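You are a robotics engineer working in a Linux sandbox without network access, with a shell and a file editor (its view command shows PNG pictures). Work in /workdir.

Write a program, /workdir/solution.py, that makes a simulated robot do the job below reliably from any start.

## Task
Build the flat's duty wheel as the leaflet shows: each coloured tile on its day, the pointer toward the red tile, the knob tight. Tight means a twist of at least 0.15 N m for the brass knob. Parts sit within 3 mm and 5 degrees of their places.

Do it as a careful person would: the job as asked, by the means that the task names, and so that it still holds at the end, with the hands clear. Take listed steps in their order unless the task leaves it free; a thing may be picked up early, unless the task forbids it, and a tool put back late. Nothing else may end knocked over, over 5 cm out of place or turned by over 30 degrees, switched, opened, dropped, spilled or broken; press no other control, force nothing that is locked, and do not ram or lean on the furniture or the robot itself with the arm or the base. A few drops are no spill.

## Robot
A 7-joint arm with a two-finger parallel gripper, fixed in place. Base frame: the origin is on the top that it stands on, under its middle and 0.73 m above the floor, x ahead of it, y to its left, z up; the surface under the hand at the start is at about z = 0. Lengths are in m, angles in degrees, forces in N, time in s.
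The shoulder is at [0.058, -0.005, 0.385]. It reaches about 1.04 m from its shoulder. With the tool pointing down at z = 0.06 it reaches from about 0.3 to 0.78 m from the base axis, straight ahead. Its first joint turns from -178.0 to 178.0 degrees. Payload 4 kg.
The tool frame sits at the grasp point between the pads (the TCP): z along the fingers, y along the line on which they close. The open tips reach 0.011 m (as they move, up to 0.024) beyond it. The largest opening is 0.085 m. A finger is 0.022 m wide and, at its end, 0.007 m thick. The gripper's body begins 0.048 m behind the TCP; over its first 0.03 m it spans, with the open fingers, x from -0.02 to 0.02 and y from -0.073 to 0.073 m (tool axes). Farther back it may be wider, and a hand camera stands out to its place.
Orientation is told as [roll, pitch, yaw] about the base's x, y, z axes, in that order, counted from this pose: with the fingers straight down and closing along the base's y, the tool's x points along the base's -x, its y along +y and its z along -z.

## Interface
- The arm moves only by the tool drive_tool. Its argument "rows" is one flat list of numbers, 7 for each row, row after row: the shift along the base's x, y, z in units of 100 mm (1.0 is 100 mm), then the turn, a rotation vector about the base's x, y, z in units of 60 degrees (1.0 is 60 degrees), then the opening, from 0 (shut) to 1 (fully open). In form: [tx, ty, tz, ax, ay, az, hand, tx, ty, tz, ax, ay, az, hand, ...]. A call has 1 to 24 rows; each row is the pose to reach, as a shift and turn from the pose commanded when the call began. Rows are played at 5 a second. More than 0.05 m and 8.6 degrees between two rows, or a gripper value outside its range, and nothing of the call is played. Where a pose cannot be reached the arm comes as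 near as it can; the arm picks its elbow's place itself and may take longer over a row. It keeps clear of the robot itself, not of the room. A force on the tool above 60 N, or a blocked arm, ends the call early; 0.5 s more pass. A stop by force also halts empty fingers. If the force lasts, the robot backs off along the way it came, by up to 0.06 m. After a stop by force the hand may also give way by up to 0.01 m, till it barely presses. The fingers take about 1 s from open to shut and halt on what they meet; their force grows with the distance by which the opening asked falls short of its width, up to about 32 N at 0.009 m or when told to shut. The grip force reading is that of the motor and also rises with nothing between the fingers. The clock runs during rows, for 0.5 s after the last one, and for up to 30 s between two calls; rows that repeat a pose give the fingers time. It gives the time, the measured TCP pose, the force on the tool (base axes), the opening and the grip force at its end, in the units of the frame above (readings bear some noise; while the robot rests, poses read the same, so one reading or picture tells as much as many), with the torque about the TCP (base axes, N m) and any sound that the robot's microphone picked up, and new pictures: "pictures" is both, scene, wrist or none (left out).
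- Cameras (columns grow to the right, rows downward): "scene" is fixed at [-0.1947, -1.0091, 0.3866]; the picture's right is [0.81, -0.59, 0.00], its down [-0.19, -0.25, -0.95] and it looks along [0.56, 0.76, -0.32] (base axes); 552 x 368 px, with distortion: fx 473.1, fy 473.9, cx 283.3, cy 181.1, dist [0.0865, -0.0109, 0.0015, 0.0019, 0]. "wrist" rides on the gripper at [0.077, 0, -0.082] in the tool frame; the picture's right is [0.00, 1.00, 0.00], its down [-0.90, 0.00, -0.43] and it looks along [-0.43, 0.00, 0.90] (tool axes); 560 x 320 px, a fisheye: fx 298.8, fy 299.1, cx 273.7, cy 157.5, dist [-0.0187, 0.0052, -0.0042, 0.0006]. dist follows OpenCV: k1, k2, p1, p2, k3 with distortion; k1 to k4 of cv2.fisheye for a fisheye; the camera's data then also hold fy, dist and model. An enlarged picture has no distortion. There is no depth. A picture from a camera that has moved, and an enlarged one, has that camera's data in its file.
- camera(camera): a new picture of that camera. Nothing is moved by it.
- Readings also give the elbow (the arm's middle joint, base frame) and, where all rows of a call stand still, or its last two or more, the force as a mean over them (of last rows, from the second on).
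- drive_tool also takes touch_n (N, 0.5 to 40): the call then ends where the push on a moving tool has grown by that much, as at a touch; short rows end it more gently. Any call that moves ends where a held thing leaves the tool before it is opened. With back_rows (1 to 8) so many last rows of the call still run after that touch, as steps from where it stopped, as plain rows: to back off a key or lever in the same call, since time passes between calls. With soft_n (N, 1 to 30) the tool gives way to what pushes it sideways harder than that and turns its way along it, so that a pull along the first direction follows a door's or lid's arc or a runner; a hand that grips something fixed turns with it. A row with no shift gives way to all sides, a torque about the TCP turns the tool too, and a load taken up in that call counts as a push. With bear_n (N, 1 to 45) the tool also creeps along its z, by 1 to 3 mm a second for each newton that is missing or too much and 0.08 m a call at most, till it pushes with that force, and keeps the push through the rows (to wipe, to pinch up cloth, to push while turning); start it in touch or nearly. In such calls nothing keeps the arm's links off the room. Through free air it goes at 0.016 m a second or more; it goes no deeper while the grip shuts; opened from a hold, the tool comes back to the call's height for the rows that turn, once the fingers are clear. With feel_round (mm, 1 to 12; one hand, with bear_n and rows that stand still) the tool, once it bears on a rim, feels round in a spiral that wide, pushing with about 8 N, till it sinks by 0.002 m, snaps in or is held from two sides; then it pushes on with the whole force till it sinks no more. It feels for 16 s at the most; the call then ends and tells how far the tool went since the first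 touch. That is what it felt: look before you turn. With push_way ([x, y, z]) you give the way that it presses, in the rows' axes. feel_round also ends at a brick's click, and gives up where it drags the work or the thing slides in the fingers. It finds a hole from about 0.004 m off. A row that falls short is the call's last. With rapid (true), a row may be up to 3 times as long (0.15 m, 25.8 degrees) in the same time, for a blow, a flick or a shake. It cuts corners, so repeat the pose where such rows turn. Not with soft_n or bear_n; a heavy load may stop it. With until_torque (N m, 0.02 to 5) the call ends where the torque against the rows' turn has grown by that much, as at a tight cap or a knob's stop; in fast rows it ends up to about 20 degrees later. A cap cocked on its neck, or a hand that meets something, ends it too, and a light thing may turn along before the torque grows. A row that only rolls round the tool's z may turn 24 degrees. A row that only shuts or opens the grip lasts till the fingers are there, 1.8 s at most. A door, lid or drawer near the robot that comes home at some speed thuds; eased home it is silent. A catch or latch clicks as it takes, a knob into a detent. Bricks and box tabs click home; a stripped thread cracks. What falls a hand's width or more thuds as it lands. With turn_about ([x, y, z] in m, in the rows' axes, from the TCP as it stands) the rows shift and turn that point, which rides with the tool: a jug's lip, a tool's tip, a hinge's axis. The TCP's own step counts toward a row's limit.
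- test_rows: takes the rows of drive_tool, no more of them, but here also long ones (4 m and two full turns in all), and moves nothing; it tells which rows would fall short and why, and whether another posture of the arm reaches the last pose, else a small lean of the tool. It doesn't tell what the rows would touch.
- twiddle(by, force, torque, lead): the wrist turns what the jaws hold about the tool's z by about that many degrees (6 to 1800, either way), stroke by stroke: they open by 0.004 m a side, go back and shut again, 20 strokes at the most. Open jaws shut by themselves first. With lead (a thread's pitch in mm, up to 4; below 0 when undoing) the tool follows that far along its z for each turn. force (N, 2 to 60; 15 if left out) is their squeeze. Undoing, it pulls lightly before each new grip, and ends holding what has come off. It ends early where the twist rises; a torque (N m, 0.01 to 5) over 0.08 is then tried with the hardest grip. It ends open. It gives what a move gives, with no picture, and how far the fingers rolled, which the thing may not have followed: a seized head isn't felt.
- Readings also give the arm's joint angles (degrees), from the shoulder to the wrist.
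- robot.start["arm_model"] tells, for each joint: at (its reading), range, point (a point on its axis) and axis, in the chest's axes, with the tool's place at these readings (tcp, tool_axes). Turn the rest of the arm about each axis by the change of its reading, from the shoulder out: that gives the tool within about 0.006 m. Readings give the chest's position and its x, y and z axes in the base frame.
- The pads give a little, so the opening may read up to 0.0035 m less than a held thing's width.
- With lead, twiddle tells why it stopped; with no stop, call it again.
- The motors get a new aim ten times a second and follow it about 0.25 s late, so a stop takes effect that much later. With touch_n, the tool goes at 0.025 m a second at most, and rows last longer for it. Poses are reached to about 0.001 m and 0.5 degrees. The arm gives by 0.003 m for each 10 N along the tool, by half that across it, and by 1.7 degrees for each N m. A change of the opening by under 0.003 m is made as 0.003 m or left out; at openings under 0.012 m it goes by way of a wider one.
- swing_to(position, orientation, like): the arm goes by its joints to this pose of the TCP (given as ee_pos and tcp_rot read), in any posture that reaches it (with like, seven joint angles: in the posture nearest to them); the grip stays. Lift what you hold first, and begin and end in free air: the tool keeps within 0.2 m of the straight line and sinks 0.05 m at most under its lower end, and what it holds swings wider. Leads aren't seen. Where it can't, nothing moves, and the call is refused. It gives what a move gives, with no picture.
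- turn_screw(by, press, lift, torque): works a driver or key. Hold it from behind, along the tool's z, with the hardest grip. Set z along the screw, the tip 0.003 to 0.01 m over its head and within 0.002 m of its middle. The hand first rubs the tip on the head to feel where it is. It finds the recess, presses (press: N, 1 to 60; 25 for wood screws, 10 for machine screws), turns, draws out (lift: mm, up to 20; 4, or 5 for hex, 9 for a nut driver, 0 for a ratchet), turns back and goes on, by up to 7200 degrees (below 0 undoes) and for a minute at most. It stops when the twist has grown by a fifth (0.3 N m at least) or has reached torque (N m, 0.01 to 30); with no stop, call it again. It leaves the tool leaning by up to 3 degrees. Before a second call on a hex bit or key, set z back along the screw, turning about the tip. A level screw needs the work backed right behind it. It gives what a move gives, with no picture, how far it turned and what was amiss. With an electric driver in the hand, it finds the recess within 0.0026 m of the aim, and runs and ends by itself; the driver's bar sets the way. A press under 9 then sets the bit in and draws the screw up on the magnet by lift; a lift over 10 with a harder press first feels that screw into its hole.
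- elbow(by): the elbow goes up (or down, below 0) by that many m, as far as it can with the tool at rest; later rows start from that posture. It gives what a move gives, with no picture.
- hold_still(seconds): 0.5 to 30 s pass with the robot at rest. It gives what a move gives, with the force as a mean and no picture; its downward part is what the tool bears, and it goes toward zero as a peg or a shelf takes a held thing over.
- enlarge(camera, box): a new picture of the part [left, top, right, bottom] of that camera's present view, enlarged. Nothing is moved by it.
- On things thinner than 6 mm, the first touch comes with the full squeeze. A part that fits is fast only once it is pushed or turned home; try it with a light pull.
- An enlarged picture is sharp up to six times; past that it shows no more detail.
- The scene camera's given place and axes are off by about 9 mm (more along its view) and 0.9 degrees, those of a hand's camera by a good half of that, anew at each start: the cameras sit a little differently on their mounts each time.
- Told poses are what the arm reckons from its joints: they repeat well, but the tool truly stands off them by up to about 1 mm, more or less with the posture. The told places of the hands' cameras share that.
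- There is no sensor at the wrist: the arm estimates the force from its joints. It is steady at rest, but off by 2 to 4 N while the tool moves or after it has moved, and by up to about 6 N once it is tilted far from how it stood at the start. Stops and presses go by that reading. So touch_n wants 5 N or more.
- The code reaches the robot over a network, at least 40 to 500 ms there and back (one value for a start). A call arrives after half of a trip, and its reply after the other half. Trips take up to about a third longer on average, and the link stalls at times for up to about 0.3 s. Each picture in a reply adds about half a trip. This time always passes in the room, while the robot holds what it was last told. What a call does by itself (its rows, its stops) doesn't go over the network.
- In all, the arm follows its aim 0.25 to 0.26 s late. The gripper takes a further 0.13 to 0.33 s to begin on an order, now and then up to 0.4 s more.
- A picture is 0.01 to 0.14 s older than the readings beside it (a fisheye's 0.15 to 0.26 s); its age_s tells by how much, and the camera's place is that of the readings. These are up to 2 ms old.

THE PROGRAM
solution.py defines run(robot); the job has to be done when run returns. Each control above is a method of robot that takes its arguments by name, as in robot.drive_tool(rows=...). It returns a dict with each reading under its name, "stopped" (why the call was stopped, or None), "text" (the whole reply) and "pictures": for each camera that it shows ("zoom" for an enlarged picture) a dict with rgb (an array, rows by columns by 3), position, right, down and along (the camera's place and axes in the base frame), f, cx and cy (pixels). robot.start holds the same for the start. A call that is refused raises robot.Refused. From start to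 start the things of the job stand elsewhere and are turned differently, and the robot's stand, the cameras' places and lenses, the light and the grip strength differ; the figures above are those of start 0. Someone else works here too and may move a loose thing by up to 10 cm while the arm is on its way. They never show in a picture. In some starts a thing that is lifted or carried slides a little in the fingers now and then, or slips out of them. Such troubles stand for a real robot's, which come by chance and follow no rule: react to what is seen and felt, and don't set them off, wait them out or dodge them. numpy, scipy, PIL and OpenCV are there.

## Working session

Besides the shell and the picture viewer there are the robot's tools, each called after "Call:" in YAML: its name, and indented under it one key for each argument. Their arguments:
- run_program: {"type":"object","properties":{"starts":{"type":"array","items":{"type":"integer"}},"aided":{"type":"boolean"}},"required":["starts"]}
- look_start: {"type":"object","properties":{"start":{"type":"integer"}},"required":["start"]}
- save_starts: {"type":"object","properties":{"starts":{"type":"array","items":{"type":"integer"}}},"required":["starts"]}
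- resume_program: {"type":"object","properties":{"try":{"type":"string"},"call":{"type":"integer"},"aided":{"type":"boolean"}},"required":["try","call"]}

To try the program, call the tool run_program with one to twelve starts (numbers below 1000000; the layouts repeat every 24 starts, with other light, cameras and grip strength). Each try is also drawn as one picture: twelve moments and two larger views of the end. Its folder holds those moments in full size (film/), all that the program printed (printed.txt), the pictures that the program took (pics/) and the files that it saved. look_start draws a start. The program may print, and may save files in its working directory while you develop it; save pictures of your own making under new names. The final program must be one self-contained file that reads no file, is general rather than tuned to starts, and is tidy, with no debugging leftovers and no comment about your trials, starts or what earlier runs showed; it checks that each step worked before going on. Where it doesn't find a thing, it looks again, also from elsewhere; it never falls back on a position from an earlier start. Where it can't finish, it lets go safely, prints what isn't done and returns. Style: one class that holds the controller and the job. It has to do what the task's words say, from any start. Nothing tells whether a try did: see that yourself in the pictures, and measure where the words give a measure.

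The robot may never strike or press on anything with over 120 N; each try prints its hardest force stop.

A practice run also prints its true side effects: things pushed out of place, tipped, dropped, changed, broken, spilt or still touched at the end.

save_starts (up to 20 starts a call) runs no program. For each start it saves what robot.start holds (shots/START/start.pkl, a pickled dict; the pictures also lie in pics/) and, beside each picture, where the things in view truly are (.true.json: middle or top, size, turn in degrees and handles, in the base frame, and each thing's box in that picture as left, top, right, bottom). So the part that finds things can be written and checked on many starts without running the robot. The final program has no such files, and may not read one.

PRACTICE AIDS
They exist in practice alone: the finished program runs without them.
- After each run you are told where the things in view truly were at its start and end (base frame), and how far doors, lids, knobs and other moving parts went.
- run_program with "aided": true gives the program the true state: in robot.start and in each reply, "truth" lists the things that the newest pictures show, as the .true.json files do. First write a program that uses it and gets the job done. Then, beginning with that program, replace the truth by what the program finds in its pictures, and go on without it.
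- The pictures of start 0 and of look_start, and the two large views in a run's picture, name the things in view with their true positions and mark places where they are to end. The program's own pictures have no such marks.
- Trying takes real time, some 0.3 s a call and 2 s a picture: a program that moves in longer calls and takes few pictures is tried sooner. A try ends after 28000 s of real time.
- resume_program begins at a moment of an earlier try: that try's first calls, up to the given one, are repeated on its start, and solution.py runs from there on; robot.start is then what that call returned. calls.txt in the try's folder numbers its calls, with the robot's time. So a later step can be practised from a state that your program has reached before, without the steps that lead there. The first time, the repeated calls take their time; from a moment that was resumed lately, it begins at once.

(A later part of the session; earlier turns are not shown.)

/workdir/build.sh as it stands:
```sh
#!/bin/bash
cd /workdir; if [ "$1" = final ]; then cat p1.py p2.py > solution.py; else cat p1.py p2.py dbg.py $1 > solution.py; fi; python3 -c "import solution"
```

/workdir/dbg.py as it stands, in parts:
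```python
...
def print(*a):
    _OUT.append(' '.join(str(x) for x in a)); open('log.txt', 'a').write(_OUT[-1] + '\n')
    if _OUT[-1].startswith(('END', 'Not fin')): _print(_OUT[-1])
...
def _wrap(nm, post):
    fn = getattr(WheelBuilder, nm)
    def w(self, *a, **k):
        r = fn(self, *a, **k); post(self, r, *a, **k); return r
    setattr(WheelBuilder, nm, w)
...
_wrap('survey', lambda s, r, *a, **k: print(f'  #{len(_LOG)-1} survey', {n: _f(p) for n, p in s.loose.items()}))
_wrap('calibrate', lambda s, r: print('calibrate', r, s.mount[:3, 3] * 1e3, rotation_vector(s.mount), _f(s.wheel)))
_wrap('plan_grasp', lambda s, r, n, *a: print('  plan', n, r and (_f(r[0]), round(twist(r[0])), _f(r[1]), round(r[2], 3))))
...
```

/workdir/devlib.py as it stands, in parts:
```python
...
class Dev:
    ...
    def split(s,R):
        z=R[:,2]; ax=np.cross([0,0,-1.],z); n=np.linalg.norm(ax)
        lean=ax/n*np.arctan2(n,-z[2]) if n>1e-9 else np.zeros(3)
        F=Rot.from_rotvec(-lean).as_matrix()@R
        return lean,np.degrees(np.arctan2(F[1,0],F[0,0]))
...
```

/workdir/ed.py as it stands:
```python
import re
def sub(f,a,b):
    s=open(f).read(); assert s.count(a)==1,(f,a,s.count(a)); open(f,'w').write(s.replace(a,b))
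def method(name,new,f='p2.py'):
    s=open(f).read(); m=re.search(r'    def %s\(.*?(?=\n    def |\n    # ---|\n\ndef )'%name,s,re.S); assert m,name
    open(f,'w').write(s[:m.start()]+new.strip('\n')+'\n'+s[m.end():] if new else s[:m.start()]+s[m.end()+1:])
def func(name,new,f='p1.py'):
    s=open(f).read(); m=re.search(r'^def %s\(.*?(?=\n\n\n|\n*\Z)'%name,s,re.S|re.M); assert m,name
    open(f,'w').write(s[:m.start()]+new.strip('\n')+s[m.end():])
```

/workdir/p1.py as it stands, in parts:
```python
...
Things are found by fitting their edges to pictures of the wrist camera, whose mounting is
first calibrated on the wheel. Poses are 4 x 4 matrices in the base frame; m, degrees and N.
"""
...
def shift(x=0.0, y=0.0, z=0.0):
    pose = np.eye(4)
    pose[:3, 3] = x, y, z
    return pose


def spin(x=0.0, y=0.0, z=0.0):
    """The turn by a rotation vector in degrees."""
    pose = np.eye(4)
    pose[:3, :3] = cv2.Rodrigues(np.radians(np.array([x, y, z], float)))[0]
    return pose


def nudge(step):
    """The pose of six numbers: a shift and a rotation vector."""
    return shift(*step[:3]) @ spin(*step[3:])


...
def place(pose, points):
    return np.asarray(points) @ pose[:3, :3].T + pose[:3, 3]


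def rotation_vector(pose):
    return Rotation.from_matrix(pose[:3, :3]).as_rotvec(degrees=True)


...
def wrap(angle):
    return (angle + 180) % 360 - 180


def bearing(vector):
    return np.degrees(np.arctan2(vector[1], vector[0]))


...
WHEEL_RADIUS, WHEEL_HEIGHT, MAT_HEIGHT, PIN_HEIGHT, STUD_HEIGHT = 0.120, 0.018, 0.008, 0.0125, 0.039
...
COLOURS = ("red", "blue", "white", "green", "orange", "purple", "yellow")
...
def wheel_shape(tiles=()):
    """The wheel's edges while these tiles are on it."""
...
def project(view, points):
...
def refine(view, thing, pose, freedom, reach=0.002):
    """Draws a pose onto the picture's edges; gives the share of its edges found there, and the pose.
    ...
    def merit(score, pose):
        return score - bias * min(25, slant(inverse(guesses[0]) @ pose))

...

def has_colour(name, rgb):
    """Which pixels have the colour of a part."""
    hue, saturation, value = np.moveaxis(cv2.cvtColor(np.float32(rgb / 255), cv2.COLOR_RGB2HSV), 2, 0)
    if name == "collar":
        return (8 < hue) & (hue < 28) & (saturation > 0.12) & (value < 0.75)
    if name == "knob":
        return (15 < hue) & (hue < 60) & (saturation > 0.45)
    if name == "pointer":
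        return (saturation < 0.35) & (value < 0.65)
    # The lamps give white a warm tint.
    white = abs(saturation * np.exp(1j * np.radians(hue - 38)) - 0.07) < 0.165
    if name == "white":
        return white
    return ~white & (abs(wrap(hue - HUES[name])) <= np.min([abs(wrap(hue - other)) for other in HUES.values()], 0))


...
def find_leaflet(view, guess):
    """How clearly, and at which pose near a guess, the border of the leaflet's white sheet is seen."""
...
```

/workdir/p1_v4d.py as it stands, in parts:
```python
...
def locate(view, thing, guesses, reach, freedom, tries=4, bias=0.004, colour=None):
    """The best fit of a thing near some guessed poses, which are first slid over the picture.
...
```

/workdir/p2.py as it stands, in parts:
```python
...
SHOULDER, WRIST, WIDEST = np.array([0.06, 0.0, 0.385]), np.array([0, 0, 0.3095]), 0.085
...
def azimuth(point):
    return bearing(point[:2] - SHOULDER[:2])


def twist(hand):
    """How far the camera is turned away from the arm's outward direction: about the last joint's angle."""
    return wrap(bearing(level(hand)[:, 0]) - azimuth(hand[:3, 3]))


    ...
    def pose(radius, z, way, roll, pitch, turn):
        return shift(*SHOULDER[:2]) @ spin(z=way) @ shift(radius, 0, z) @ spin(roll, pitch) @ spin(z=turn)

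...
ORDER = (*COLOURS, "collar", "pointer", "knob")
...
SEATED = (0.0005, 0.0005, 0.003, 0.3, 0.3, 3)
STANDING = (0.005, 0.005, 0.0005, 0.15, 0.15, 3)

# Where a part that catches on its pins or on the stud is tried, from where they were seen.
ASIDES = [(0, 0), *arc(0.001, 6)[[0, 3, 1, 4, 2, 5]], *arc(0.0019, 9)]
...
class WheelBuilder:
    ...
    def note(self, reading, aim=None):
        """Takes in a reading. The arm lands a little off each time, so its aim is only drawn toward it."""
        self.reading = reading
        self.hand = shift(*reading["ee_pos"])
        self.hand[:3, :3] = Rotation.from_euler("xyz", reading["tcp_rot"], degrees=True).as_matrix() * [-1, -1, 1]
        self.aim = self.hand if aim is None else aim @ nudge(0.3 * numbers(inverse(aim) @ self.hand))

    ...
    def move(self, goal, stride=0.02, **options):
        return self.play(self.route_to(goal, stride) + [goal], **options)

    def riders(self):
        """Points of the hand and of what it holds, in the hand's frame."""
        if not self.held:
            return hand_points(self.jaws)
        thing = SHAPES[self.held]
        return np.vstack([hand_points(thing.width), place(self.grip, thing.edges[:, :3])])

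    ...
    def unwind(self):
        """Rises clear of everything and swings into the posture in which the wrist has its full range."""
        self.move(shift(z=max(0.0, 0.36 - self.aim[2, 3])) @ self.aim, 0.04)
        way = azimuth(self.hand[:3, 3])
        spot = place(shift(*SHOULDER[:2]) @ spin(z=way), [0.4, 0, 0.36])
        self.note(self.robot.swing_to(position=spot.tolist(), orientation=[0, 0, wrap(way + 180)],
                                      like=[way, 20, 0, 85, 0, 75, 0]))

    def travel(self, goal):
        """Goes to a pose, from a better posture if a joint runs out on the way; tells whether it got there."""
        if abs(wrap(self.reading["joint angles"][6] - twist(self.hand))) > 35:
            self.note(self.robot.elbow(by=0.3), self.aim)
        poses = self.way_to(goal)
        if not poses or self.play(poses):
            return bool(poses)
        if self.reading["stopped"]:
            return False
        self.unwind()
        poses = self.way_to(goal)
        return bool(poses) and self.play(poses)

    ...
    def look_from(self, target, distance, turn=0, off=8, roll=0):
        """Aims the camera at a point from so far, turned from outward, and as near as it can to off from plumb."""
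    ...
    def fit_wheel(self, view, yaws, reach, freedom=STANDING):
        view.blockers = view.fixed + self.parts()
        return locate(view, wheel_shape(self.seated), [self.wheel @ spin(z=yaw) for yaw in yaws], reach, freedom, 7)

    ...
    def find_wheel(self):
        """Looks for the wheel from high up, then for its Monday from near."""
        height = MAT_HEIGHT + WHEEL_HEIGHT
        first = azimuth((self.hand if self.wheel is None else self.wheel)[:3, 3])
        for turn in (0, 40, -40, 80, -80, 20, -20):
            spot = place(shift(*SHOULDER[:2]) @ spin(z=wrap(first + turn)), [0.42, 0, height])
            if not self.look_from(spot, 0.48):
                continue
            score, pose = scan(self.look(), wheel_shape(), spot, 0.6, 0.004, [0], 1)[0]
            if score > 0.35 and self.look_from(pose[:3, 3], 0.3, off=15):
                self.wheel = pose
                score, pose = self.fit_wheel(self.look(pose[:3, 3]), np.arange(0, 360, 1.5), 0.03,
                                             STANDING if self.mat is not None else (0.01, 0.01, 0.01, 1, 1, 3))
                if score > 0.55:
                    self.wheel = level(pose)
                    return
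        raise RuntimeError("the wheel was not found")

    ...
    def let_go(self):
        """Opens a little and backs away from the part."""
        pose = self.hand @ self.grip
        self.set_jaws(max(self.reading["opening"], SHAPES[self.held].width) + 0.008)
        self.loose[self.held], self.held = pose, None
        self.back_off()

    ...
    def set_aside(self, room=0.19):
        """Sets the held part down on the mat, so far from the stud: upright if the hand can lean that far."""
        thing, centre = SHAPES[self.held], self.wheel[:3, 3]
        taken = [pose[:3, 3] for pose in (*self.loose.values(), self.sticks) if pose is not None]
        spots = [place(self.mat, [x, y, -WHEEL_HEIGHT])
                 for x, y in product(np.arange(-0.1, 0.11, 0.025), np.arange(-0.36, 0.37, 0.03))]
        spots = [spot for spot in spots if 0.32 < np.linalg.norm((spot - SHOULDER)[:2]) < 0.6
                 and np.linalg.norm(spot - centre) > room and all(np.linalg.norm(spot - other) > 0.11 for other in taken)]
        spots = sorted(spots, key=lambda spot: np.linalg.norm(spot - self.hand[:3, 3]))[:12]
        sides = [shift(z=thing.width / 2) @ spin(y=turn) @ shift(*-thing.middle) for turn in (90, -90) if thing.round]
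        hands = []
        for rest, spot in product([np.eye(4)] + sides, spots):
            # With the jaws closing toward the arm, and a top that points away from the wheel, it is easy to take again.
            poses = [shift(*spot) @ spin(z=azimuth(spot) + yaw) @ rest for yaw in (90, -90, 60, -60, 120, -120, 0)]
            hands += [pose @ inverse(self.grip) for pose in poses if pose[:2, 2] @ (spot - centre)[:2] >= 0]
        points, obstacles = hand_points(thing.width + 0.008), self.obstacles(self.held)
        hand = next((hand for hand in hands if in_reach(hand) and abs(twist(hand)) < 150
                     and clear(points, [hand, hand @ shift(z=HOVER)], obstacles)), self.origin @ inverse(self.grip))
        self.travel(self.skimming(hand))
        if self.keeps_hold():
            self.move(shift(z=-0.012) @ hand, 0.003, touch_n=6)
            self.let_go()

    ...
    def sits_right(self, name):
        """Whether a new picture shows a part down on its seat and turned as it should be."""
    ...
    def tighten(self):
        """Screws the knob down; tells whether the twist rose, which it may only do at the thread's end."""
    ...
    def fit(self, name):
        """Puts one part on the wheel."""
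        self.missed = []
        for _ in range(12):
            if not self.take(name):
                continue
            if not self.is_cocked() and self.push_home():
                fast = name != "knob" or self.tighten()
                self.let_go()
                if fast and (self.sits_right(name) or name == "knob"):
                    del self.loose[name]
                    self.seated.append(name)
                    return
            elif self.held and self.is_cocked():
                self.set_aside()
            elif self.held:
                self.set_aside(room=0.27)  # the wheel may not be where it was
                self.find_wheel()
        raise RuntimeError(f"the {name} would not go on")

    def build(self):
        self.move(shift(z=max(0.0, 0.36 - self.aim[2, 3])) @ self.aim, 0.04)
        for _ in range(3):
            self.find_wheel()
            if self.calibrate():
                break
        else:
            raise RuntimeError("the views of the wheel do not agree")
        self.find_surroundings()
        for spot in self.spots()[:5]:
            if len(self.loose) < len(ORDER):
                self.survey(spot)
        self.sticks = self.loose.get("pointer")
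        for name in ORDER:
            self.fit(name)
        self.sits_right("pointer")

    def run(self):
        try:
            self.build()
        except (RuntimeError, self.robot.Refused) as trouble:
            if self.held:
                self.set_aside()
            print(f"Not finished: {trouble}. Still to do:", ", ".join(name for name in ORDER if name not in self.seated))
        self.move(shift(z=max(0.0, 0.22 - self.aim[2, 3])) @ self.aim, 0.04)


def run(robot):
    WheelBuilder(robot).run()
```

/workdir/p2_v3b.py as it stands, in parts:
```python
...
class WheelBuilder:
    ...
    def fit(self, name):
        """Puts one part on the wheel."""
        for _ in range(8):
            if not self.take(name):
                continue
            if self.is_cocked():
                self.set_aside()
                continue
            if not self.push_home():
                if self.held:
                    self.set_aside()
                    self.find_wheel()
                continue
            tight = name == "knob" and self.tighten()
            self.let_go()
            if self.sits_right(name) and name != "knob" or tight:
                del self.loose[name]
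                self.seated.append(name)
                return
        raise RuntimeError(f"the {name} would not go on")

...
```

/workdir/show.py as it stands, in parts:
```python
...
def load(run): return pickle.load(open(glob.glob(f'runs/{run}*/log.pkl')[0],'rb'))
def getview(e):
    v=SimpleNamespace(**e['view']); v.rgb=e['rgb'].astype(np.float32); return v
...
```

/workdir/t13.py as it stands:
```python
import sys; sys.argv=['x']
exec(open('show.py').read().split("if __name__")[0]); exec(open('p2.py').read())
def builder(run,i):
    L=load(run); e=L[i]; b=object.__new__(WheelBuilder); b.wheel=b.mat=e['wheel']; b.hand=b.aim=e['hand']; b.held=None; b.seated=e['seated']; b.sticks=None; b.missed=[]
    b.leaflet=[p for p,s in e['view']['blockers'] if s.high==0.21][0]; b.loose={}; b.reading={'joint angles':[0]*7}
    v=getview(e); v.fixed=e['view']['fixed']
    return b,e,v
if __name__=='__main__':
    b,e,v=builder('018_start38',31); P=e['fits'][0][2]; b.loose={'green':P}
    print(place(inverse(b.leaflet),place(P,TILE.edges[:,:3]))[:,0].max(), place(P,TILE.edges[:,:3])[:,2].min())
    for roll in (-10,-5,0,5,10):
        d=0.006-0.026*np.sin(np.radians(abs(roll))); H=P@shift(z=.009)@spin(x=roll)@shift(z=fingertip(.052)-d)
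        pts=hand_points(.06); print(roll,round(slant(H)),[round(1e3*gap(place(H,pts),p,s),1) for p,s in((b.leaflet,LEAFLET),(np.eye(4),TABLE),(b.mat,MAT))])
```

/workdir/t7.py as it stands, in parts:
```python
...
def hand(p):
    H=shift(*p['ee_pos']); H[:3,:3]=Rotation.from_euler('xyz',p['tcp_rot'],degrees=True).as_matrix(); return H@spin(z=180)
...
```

View /workdir/m1.png

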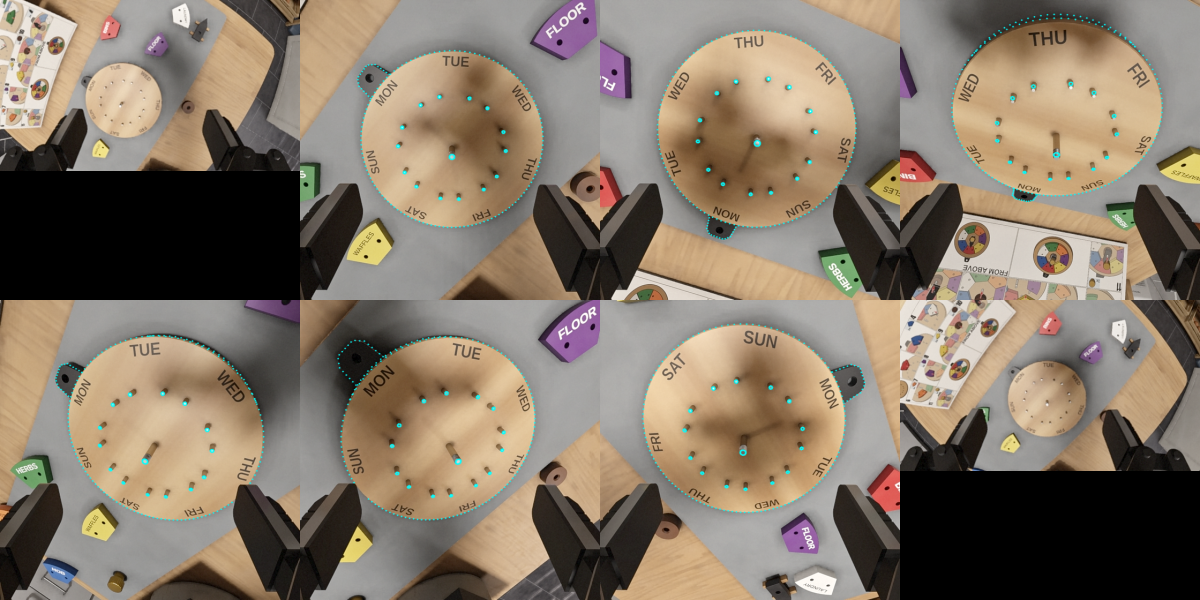

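```bash
cd /workdir; python3 - <<'E'
from ed import *
method('calibrate','''
    def calibrate(self, swing):
        """Works out the camera's mounting and the wheel's pose from views all round; tells whether they agree."""
        views = [self.look(self.wheel[:3, 3], 0.15)
                 for turn, off, roll in ((-110, 10, 0), (-110, 40, 0), (0, 25, 18), (0, 25, -18), (110, 25, 0))
                 if self.look_from(self.wheel[:3, 3], 0.27, turn + swing, off, roll)]
        marks = wheel_shape().edges[::4, :3]
        for reach in (0.035, 0.01):
            fits = [(view, *self.fit_wheel(view, (0, -1.5, 1.5), reach, UNCALIBRATED)) for view in views]
            sights = [(view, project(view, place(pose, marks))) for view, score, pose in fits if score > 0.55]
            if len(sights) < 4:
                return False
            guess = shift(*self.wheel[:2, 3], MAT_HEIGHT + WHEEL_HEIGHT) @ spin(z=bearing(self.wheel[:, 0]))
            miss, mount, wheel = solve_mount(sights, marks, guess)
            if miss > 1.5:
                return False
            self.mount, self.wheel = mount, wheel
            for view in views:
                view.pose = view.told @ mount
        return True
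''')
sub('p1.py','''def has_colour(name, rgb):''','''def solve_mount(sights, marks, guess):
    """From views and their pixels of a level thing's marks: the pixels missed, the camera's mount, the thing's pose."""
    spread = np.array([0.008] * 3 + [0.7] * 3 + [0.05, 0.05, 0.0007, 0.1, 0.1, 5])

    def misses(values):
        points = place(guess @ nudge(values[6:]), marks)
        for view, _ in sights:
            view.pose = view.told @ nudge(values[:6])
        return np.ravel([project(view, points) - pixels for view, pixels in sights])

    fit = least_squares(lambda scaled: np.r_[misses(scaled * spread) * 2 / np.sqrt(len(marks)), scaled], np.zeros(12))
    values = fit.x * spread
    return np.sqrt(np.mean(misses(values) ** 2)), nudge(values[:6]), guess @ nudge(values[6:])


def has_colour(name, rgb):''')
sub('p2.py','''STANDING = (0.005, 0.005, 0.0005, 0.15, 0.15, 3)
''','''STANDING = (0.005, 0.005, 0.0005, 0.15, 0.15, 3)
UNCALIBRATED = (0.01, 0.01, 0.01, 1, 1, 3)
''')
sub('p2.py','STANDING if self.mat is not None else (0.01, 0.01, 0.01, 1, 1, 3))','UNCALIBRATED if self.mat is None else STANDING)')
sub('p2.py','''        for _ in range(3):
            self.find_wheel()
            if self.calibrate():''','''        for swing in (0, 20, -20, 10):
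            self.find_wheel()
            if self.calibrate(swing):''')
sub('dbg.py',"_wrap('calibrate', lambda s, r: ","_wrap('calibrate', lambda s, r, *a: ")
E
cat > t20.py <<'E'
exec(open('t14.py').read().split("\nif __name__")[0])
import multiprocessing as mp
def job(run):
    L=load(run); b=object.__new__(WheelBuilder); b.wheel=L[2]['wheel']; b.seated=[]; b.loose={}; b.held=None; b.mount=np.eye(4)
    it=iter(range(2,7))
    def look(*a):
        e=L[next(it)]; v=getview(e); v.pose=v.told.copy(); return v
    b.look=look; b.look_from=lambda *a:True; S=[]; fw=b.fit_wheel
    def f(*a): r=fw(*a); S.append(round(float(r[0]),2)); return r
    b.fit_wheel=f; ok=b.calibrate(0); old=L[8]['wheel']
    return f"{run} {ok} {min(S[:5])} {min(S[5:] or [0])} {(b.mount[:3,3]*1e3).round(1)} {rotation_vector(b.mount).round(1)} new {(b.wheel[:3,3]*1e3).round(1)} old {(old[:3,3]*1e3).round(1)}"
with mp.Pool(min(8,mp.cpu_count())) as p: print('\n'.join(p.map(job,[d[5:] for d in sorted(glob.glob('runs/017_*')+glob.glob('runs/022_*'))])))
E
OMP_NUM_THREADS=1 timeout 500 python3 t20.py; sed -n 78,88p runs/022_start48/log.txt | cut -c1-150; for d in runs/019* runs/02[0-2]*; do for n in collar pointer; do grep "height_over $n" $d/log.txt | awk -v d=${d#runs/} -v n=$n '{h=h" "$NF; l=$0} END{if(NR>1){sub(/.*hand\) /,"",l); print d,n,h," last",l}}'; done; done
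```

```text
017_start25 True 0.75 0.75 [-1.7 -0.6  0.5] [ 0.2  0.1 -0.1] new [ 295.6 -324.7   26. ] old [ 295.6 -324.7   26. ]
017_start26 True 0.71 0.71 [-0.5 -0.   1.7] [-0.4  0.3  0.2] new [ 295.2 -324.4   25.9] old [ 295.2 -324.4   25.9]
017_start27 True 0.74 0.74 [-1.8  1.9  7.2] [-0.2  0.4 -0.5] new [ 294.5 -324.4   25.3] old [ 294.5 -324.4   25.3]
017_start29 True 0.7 0.7 [1.6 2.1 4.2] [-0.2 -0.   0. ] new [ 295.3 -324.3   25.7] old [ 295.3 -324.3   25.7]
017_start30 True 0.71 0.72 [ 5.3  2.3 -5. ] [ 0.5 -0.2 -0. ] new [ 294.7 -274.3   26.9] old [ 294.7 -274.3   26.9]
017_start31 True 0.67 0.67 [ 4.1 -2.5 -0.7] [-0.2  0.2  0.2] new [ 296.2 -325.4   25.8] old [ 296.2 -325.4   25.8]
017_start32 True 0.7 0.71 [6.8 0.3 5.7] [-0.2  0.2  0. ] new [ 295.2 -324.7   26.3] old [ 295.2 -324.7   26.3]
017_start34 True 0.72 0.72 [ 4.2 -1.   1.7] [-0.2  0.1  0.2] new [ 294.3 -324.5   26.4] old [ 294.3 -324.5   26.4]
017_start36 True 0.72 0.72 [2.6 0.1 3.6] [-0.2  0.5  0.4] new [ 294.4 -275.4   25.9] old [ 294.4 -275.4   25.9]
017_start37 True 0.71 0.71 [-2.1 -3.2 -7.8] [-0.1 -0.4  0.1] new [ 295.7 -325.5   25.8] old [ 295.7 -325.5   25.8]
017_start38 True 0.72 0.71 [  1.2  -1.3 -10.9] [-0.2 -0.1  0. ] new [ 295.9 -325.    26. ] old [ 295.9 -325.    26. ]
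017_start39 True 0.71 0.71 [2.6 4.7 1.6] [ 0.1 -0.1 -0. ] new [ 295.1 -275.3   25.6] old [ 295.1 -275.3   25.6]
022_start48 True 0.73 0.73 [ 4.  -0.1  2.1] [-0.1  0.1 -0.2] new [ 295.8 -324.5   25.7] old [ 295.8 -324.5   25.7]
022_start62 True 0.68 0.68 [ 0.6  0.6 -9.6] [-0.5 -0.3  0.1] new [ 295.9 -325.2   26.2] old [ 295.9 -325.2   26.2]
022_start67 True 0.75 0.76 [-0.8 -5.6  9.8] [0.1 0.1 0.4] new [ 295.7 -324.1   26.7] old [ 295.7 -324.1   26.7]
022_start69 True 0.46 0.76 [1.7 3.5 9.5] [-0.6 -0.1 -0.1] new [ 294.7 -274.1   26. ] old [ 302.4 -278.    26. ]
022_start70 True 0.71 0.71 [  6.8  -4.6 -12.5] [-0.1  0.3  0.1] new [ 294.7 -325.7   26.4] old [ 294.7 -325.7   26.4]
022_start71 True 0.67 0.67 [ 4.  -1.5 -1.9] [-0.3  0.1 -0.1] new [ 294.3 -274.9   25.8] old [ 294.3 -274.9   25.8]
  #19 wheel 0.84 [296.9 -324.4 25.6 y-0.4 t0.2]
  #19 blue 0.84 [340.7 -379.4 26.6 y-141.5 t0.1] blue  seat [-0.5 0.3 0.8 y0.4 t0.1]
sits_right ['blue'] True t102
fit ['blue'] None t102
  plan white ('[322.0 -649.9 36.2 y167.7 t0.0]', -124, '[0.0 0.0 -24.1 y-180.0 t0.0]', 0.068)
    t109 play n32  [346.6 -536.0 116.9 y-95.5 t2.2] err 116.7 96.8 F[0.8, 0.1, -1.4] o0.0853 j7 -175.5 STOP None
    t110 play n8  [347.4 -534.9 163.2 y-95.1 t2.1] err 196.8 0.4 F[2.6, -0.2, -0.3] o0.0853 j7 -175.4 STOP None
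!! unwind [-63.5, 15.3, -1.8, 97.5, 0.3, 67.3, -0.2] [249.1 -352.1 359.6 y-61.8 t0.2]
    t125 play n19  [322.2 -650.0 111.0 y167.8 t0.4] err 0.3 0.4 F[0.9, 1.9, -0.5] o0.0853 j7 -115.3 
  #20 white 0.88 [322.2 -648.6 8.4 y-11.8 t0.5] white  
  plan white ('[322.3 -648.7 32.3 y168.2 t0.0]', -124, '[0.0 0.0 -24.1 y-180.0 t0.0]', 0.068)
019_start45 collar  35.6 36.0 -0.9  last [-0.73 -0.5 ] -0.9
019_start45 pointer  11.3 10.8 11.0 11.2 11.1 11.2 1.1  last [ 0.54 -0.41] 1.1
020_start43 pointer  11.9 2.2  last [ 1.42 -0.29] 2.2
020_start46 collar  25.9 -0.5  last [-0.21  0.65] -0.5
020_start46 pointer  11.5 11.4 11.3 1.6  last [0.36 0.56] 1.6
021_start40 pointer  9.8 0.1  last [1.06 0.17] 0.1
022_start62 pointer  10.9 0.7  last [ 1.09 -0.38] 0.7
022_start67 pointer  11.3 11.2 10.9 11.0 11.1 11.0 1.5  last [ 0.05 -0.24] 1.5
022_start71 collar  35.8 35.4 34.8 17.6 16.5 10.1 8.2 6.6 -1.3  last [-0.85  0.25] -1.3
```

```bash
cd /workdir; cat > off.py <<'E'
import re,sys,glob,numpy as np
for d in sorted(sum((glob.glob(f'runs/{r}_*') for r in sys.argv[1:]),[])):
    o=[]
    for l in open(d+'/log.txt'):
        m=re.search(r'play n\d+ .*?\[([-\d.]+) ([-\d.]+) ([-\d.]+) y([-\d.]+) t([\d.]+)\].* j7 ([-\d.]+)',l)
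        if m:
            x,y,z,yaw,t,j=map(float,m.groups()); tw=yaw-np.degrees(np.arctan2(y,x-60))
            if t<12: o.append(((j-tw+180)%360-180,j))
    o=np.array(o); print(d[5:],'offset',o[:,0].min().round(),o[:,0].max().round(),'j7',o[:,1].min(),o[:,1].max())
E
python3 off.py 021 022; sed -n 40,84p runs/022_start48/log.txt | grep play | sed -E 's/err.* j7/j7/; s/\{.*\}//' | cut -c5-80 | tail -16; grep -c elbow runs/022_*/calls.txt | tr '\n' ' '; grep elbow runs/022_start48/calls.txt | head -5
```

```text
021_start38 offset -110.0 52.0 j7 -109.0 96.4
021_start40 offset -62.0 66.0 j7 -142.6 77.1
021_start41 offset -21.0 23.0 j7 -150.3 88.1
021_start42 offset -73.0 42.0 j7 -103.3 74.1
022_start48 offset -149.0 60.0 j7 -175.5 71.6
022_start62 offset -68.0 95.0 j7 -140.3 63.5
022_start67 offset -111.0 60.0 j7 -141.6 85.5
022_start69 offset -39.0 7.0 j7 -112.0 76.0
022_start70 offset -47.0 59.0 j7 -144.4 110.3
022_start71 offset -62.0 158.0 j7 -146.9 175.3
t68 play n14  [365.3 -326.1 51.1 y-89.7 t0.0] j7 -59.4 STOP stopped in row 1
t69 play n2  [365.3 -326.1 51.1 y-89.7 t0.0] j7 -59.4 
t70 play n5  [365.2 -325.4 126.7 y-89.7 t0.1] j7 -56.6 
t77 play n25  [293.7 4.3 107.4 y77.1 t5.0] j7 3.6 
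t79 play n5  [289.1 6.0 61.7 y77.5 t5.1] j7 -19.9 
t81 play n7  [287.7 5.4 32.5 y77.5 t5.1] j7 -30.4 
t82 play n2  [287.7 5.4 32.7 y77.5 t5.1] j7 -30.2 
t85 play n8  [288.0 5.6 65.1 y77.5 t5.0] j7 -19.2 
t93 play n28  [339.0 -379.2 69.7 y38.7 t0.1] j7 -48.8 
t95 play n3  [340.6 -379.9 70.3 y38.7 t5.0] j7 -53.8 
t96 play n2  [339.8 -380.6 67.4 y38.7 t4.9] j7 -54.3 
t99 play n14  [340.2 -380.3 50.7 y38.7 t5.0] j7 -53.4 STOP stopped in row 11
t100 play n2  [340.2 -380.3 50.7 y38.7 t5.0] j7 -53.4 
t102 play n5  [344.3 -384.9 125.8 y38.7 t4.9] j7 -56.9 
t109 play n32  [346.6 -536.0 116.9 y-95.5 t2.2] j7 -175.5 STOP None
t110 play n8  [347.4 -534.9 163.2 y-95.1 t2.1] j7 -175.4 STOP None
runs/022_start48/calls.txt:6 runs/022_start62/calls.txt:6 runs/022_start67/calls.txt:7 runs/022_start69/calls.txt:4 runs/022_start70/calls.txt:5 runs/022_start71/calls.txt:17 10 14.7 s elbow
49 86.7 s elbow
60 103.9 s elbow
86 161.6 s elbow
111 201.9 s elbow
```

```bash
cd /workdir; python3 off.py 017 018; python3 - <<'E'
import pickle,numpy as np
s=pickle.load(open('shots/0/start.pkl','rb')); m=s['arm_model']
for k,v in m.items() if isinstance(m,dict) else enumerate(m):
    print(k, v if not isinstance(v,list) or not isinstance(v[0],dict) else '\n'+'\n'.join(map(str,v)))
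E
```

```text
017_start25 offset -67.0 59.0 j7 -137.0 84.0
017_start26 offset -34.0 59.0 j7 -142.6 120.5
017_start27 offset -67.0 59.0 j7 -142.8 102.5
017_start29 offset -80.0 60.0 j7 -153.1 81.1
017_start30 offset -41.0 65.0 j7 -151.8 102.4
017_start31 offset -33.0 58.0 j7 -143.8 102.8
017_start32 offset -79.0 60.0 j7 -138.2 87.5
017_start34 offset -83.0 60.0 j7 -153.8 88.6
017_start36 offset -85.0 66.0 j7 -144.9 74.8
017_start37 offset -115.0 60.0 j7 -138.7 88.9
017_start38 offset -103.0 3.0 j7 -109.0 67.2
017_start39 offset -32.0 67.0 j7 -149.5 106.9
018_start38 offset -106.0 3.0 j7 -109.0 72.6
018_start40 offset -143.0 15.0 j7 -175.9 86.9
018_start41 offset -31.0 23.0 j7 -150.3 104.8
018_start42 offset -81.0 8.0 j7 -108.5 66.7
at [-22.33, 25.25, 18.63, 83.83, -8.21, 72.24, -138.15]
range [[-175.0, 175.0], [-126.0, 126.0], [-175.0, 175.0], [2.0, 145.0], [-175.0, 175.0], [-117.0, 117.0], [-175.0, 175.0]]
point [[0.06, 0.0, -0.1283], [0.058, -0.005, 0.0], [0.1385, -0.045, 0.1903], [0.2256, -0.0742, 0.3797], [0.3775, -0.2016, 0.3153], [0.4529, -0.2687, 0.2831], [0.453, -0.2687, 0.1156]]
axis [[0.0, 0.0, 1.0], [0.3799, 0.925, 0.0], [-0.3946, 0.1621, -0.9045], [0.6272, 0.7668, -0.1362], [-0.71, 0.6349, 0.3047], [0.6665, 0.7455, -0.0002], [-0.0001, 0.0003, 1.0]]
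slides [False, False, False, False, False, False, False]
tcp [0.453, -0.2687, -0.0264]
tool_axes [[-1.0, -0.0008, -0.0001], [-0.0008, 1.0, -0.0003], [0.0001, -0.0003, -1.0]]
```

```bash
cd /workdir; python3 - <<'E'
from ed import *
sub('p2.py','''        if abs(wrap(self.reading["joint angles"][6] - twist(self.hand))) > 35:
            self.note(self.robot.elbow(by=0.3), self.aim)
''','''        bend, last_joint = self.reading["joint angles"][5:]
        if not self.held and abs(bend) > 25 and abs(wrap(last_joint - twist(self.hand))) > 90:
            self.unwind()
''')
sub('p2.py','''        self.move(shift(z=max(0.0, 0.36 - self.aim[2, 3])) @ self.aim, 0.04)
        way = azimuth(self.hand[:3, 3])
        spot = place(shift(*SHOULDER[:2]) @ spin(z=way), [0.4, 0, 0.36])
''','''        self.rise_to(0.4)
        way = azimuth(self.hand[:3, 3])
        spot = place(shift(*SHOULDER[:2]) @ spin(z=way), [0.38, 0, 0.4])
''')
sub('p2.py','''    def riders(self):''','''    def rise_to(self, height):
        self.move(shift(z=max(0.0, height - self.aim[2, 3])) @ self.aim, 0.04)

    def riders(self):''')
sub('p2.py','''        self.move(shift(z=max(0.0, 0.36 - self.aim[2, 3])) @ self.aim, 0.04)
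''','''        self.rise_to(0.36)
''')
sub('p2.py','''                fast = name != "knob" or self.tighten()
                self.let_go()
                if fast and (self.sits_right(name) or name == "knob"):
                    del self.loose[name]
''','''                tight = name == "knob" and self.tighten()
                self.let_go()
                if tight or self.sits_right(name):
                    if name == "knob" and not tight:
                        raise RuntimeError("the knob is down, but does not get tight")
                    del self.loose[name]
''')
sub('p2.py','''        self.sits_right("pointer")
''','''        if not self.sits_right("pointer"):
            self.find_wheel()  # it may have turned with the knob
            if not self.sits_right("pointer"):
                self.seated.remove("pointer")
                raise RuntimeError("the pointer is not seen to point at the red tile")
''')
method('run','''
    def run(self):
        try:
            self.build()
        except (RuntimeError, self.robot.Refused) as trouble:
            left = [name for name in ORDER if name not in self.seated]
            print(f"Not finished: {trouble}. Still to do: {', '.join(left)}.")
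            if self.held:
                self.set_aside()
        self.rise_to(0.22)
''')
E
./build.sh final; awk 'length>120{print FILENAME": "FNR": "length}' p1.py p2.py; python3 -m pyflakes solution.py 2>&1 | head; python3 - <<'E'
import re
s=open('/workdir/solution.py').read()
for n in set(re.findall(r'def (\w+)',s))|set(re.findall(r'\b([A-Z_]{3,})\b',s)):
    if len(re.findall(r'\b'+n+r'\b',s))<2: print('unused',n)
E
awk 'length>120' p1.py p2.py
```

```text
p1.py: 409: 125
p2.py: 186: 123
p2.py: 356: 121
p2.py: 550: 122
python3.13: No module named pyflakes
unused BORDER_REPLICATE
unused TM_CCORR
unused __init__
unused INTER_LINEAR
    return max((refine(view, thing, pose, freedom, 2 * scale) for pose in poses[np.argsort(0.03 * rivals - merits)[:tries]]),
        """A way over the top of the parts, and higher where the leaflet or the pedestal is near; None if there is none."""
        self.loose.update({name: pose for name, (score, pose) in found.items() if score > 0.7 or name not in self.loose})
                 and np.linalg.norm(spot - centre) > room and all(np.linalg.norm(spot - other) > 0.11 for other in taken)]
```

```bash
cd /workdir; python3 - <<'E'
from ed import *
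sub('p1.py','''    return max((refine(view, thing, pose, freedom, 2 * scale) for pose in poses[np.argsort(0.03 * rivals - merits)[:tries]]),
               key=lambda fit: merit(*fit))
''','''    chosen = poses[np.argsort(0.03 * rivals - merits)[:tries]]
    return max((refine(view, thing, pose, freedom, 2 * scale) for pose in chosen), key=lambda fit: merit(*fit))
''')
sub('p2.py','"""A way over the top of the parts, and higher where the leaflet or the pedestal is near; None if there is none."""','"""A way over the top of the parts, and higher where the leaflet or the pedestal is near; or None."""')
sub('p2.py','''        self.loose.update({name: pose for name, (score, pose) in found.items() if score > 0.7 or name not in self.loose})
''','''        for name, (score, pose) in found.items():
            if score > 0.7 or name not in self.loose:
                self.loose[name] = pose
''')
sub('p2.py','''        spots = [spot for spot in spots if 0.32 < np.linalg.norm((spot - SHOULDER)[:2]) < 0.6
                 and np.linalg.norm(spot - centre) > room and all(np.linalg.norm(spot - other) > 0.11 for other in taken)]
''','''        spots = [spot for spot in spots
                 if 0.32 < np.linalg.norm((spot - SHOULDER)[:2]) < 0.6 and np.linalg.norm(spot - centre) > room
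                 and all(np.linalg.norm(spot - other) > 0.11 for other in taken)]
''')
E
cat > t21.py <<'E'
exec(open('t14.py').read().split("\nif __name__")[0])
import multiprocessing as mp, collections
def job(run):
    L=load(run); S=collections.defaultdict(list)
    e=L[7]; v=getview(e)
    if v.fisheye is not None and len(L)>25: S['leaflet'].append(find_leaflet(v,e['wheel']@shift(.2,0,-e['wheel'][2,3]))[0])
    for e in L[8:]:
        f=e['fits']
        if len(f)==2 and {f[0][0]=='wheel',f[1][0]=='wheel'}=={True,False}:
            for n,s,P,_ in f: S[('held ' if e['held'] else 'sits ')+('tile' if n in COLOURS else n)].append(s)
    return dict(S)
A=collections.defaultdict(list)
with mp.Pool(min(8,mp.cpu_count())) as p:
    for S in p.map(job,[d[5:] for d in sorted(glob.glob('runs/017_*')+glob.glob('runs/022_*')+glob.glob('runs/021_*'))]):
        for k,v in S.items(): A[k]+=v
for k,v in sorted(A.items()): print(k,len(v),np.sort(v)[:6].round(2),np.median(v).round(2))
E
OMP_NUM_THREADS=1 timeout 500 python3 t21.py
```

```text
held collar 27 [0.72 0.73 0.74 0.74 0.75 0.75] 0.76
held knob 25 [0.52 0.56 0.57 0.57 0.57 0.6 ] 0.65
held pointer 34 [0.73 0.74 0.74 0.75 0.75 0.75] 0.79
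held tile 221 [0.63 0.64 0.64 0.65 0.66 0.68] 0.79
held wheel 307 [0.1  0.51 0.57 0.57 0.57 0.59] 0.72
leaflet 20 [0.71 0.75 0.78 0.78 0.78 0.79] 0.86
sits collar 17 [0.66 0.7  0.72 0.72 0.72 0.73] 0.76
sits knob 17 [0.66 0.66 0.68 0.69 0.72 0.73] 0.76
sits pointer 34 [0.59 0.65 0.66 0.66 0.66 0.67] 0.71
sits tile 132 [0.62 0.68 0.69 0.7  0.71 0.72] 0.8
sits wheel 200 [0.57 0.6  0.61 0.61 0.62 0.63] 0.73
```

```bash
cd /workdir; grep -H -A2 "inhand" runs/017_*/log.txt runs/02[12]_*/log.txt | grep -E "inhand| wheel 0" | paste - - | awk '{for(i=1;i<=NF;i++) if($i=="wheel"){ if($(i+1)<0.61) print $1,$2,$3,$4,"wheel",$(i+1),$(i+2),$(i+3),$(i+5)}}' | cut -c6-120; cat > t22.py <<'E'
exec(open('t14.py').read().split("\nif __name__")[0])
# scores of a wheel fit when the believed yaw is wrong
out=[]
for run in ('022_start62','022_start70','017_start25'):
    L=load(run); ids=[i for i,e in enumerate(L) if e['held'] and len(e['fits'])==2][::3]
    for i in ids:
        b,e,v=builder(run,i); v.blockers=e['fits'][1][3]; W=e['fits'][1][2]
        r=[locate(v,wheel_shape(e['seated']),[W@spin(z=d+y) for y in (0,-2,2,-4,4)],.02,STANDING,7)[0] for d in (0,15,25,51.4)]
        out.append((e['held'],*np.round(r,2).tolist()))
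print(out)
E
timeout 500 python3 t22.py
```

```text
017_start29/log.txt: #52 pointer 0.81 wheel 0.59 [294.6 -325.0 y0.1
017_start29/log.txt: #53 pointer 0.83 wheel 0.60 [293.4 -325.2 y0.2
017_start31/log.txt: #47 pointer 0.75 wheel 0.60 [296.0 -325.4 y0.2
017_start36/log.txt: #16 blue 0.76 wheel 0.10 [304.0 -280.0 y-0.6
017_start36/log.txt: #45 collar 0.75 wheel 0.57 [215.6 -335.8 y-27.1
017_start36/log.txt: #48 pointer 0.78 wheel 0.57 [215.4 -336.4 y-27.0
017_start36/log.txt: #52 knob 0.57 wheel 0.59 [215.7 -335.9 y-27.0
017_start36/log.txt: #53 knob 0.65 wheel 0.60 [215.7 -336.0 y-27.0
022_start67/log.txt: #13 red 0.79 wheel 0.60 [295.9 -324.1 y0.3
022_start71/log.txt: #29 orange 0.65 wheel 0.60 [294.4 -275.5 y-0.3
022_start71/log.txt: #30 orange 0.75 wheel 0.60 [294.2 -275.4 y-0.3
022_start71/log.txt: #36 yellow 0.68 wheel 0.60 [293.8 -274.8 y-0.3
022_start71/log.txt: #37 yellow 0.66 wheel 0.59 [294.1 -274.7 y-0.4
022_start71/log.txt: #41 collar 0.73 wheel 0.57 [293.9 -275.0 y-0.4
022_start71/log.txt: #42 collar 0.74 wheel 0.51 [294.0 -274.9 y-0.2
022_start71/log.txt: #45 pointer 0.73 wheel 0.59 [295.1 -275.6 y-0.2
[('red', 0.71, 0.65, 0.64, 0.63), ('blue', 0.7, 0.53, 0.58, 0.72), ('green', 0.76, 0.6, 0.67, 0.83), ('orange', 0.76, 0.63, 0.65, 0.82), ('yellow', 0.61, 0.46, 0.45, 0.55), ('collar', 0.62, 0.41, 0.42, 0.58), ('knob', 0.65, 0.5, 0.52, 0.64), ('red', 0.67, 0.49, 0.49, 0.71), ('white', 0.77, 0.62, 0.68, 0.84), ('orange', 0.72, 0.57, 0.63, 0.79), ('yellow', 0.64, 0.49, 0.49, 0.54), ('pointer', 0.89, 0.86, 0.83, 0.83), ('knob', 0.74, 0.65, 0.71, 0.72), ('red', 0.69, 0.53, 0.55, 0.77), ('blue', 0.71, 0.58, 0.62, 0.82), ('green', 0.73, 0.64, 0.71, 0.9), ('orange', 0.72, 0.64, 0.66, 0.79), ('yellow', 0.75, 0.52, 0.5, 0.63), ('knob', 0.71, 0.51, 0.52, 0.7)]
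```

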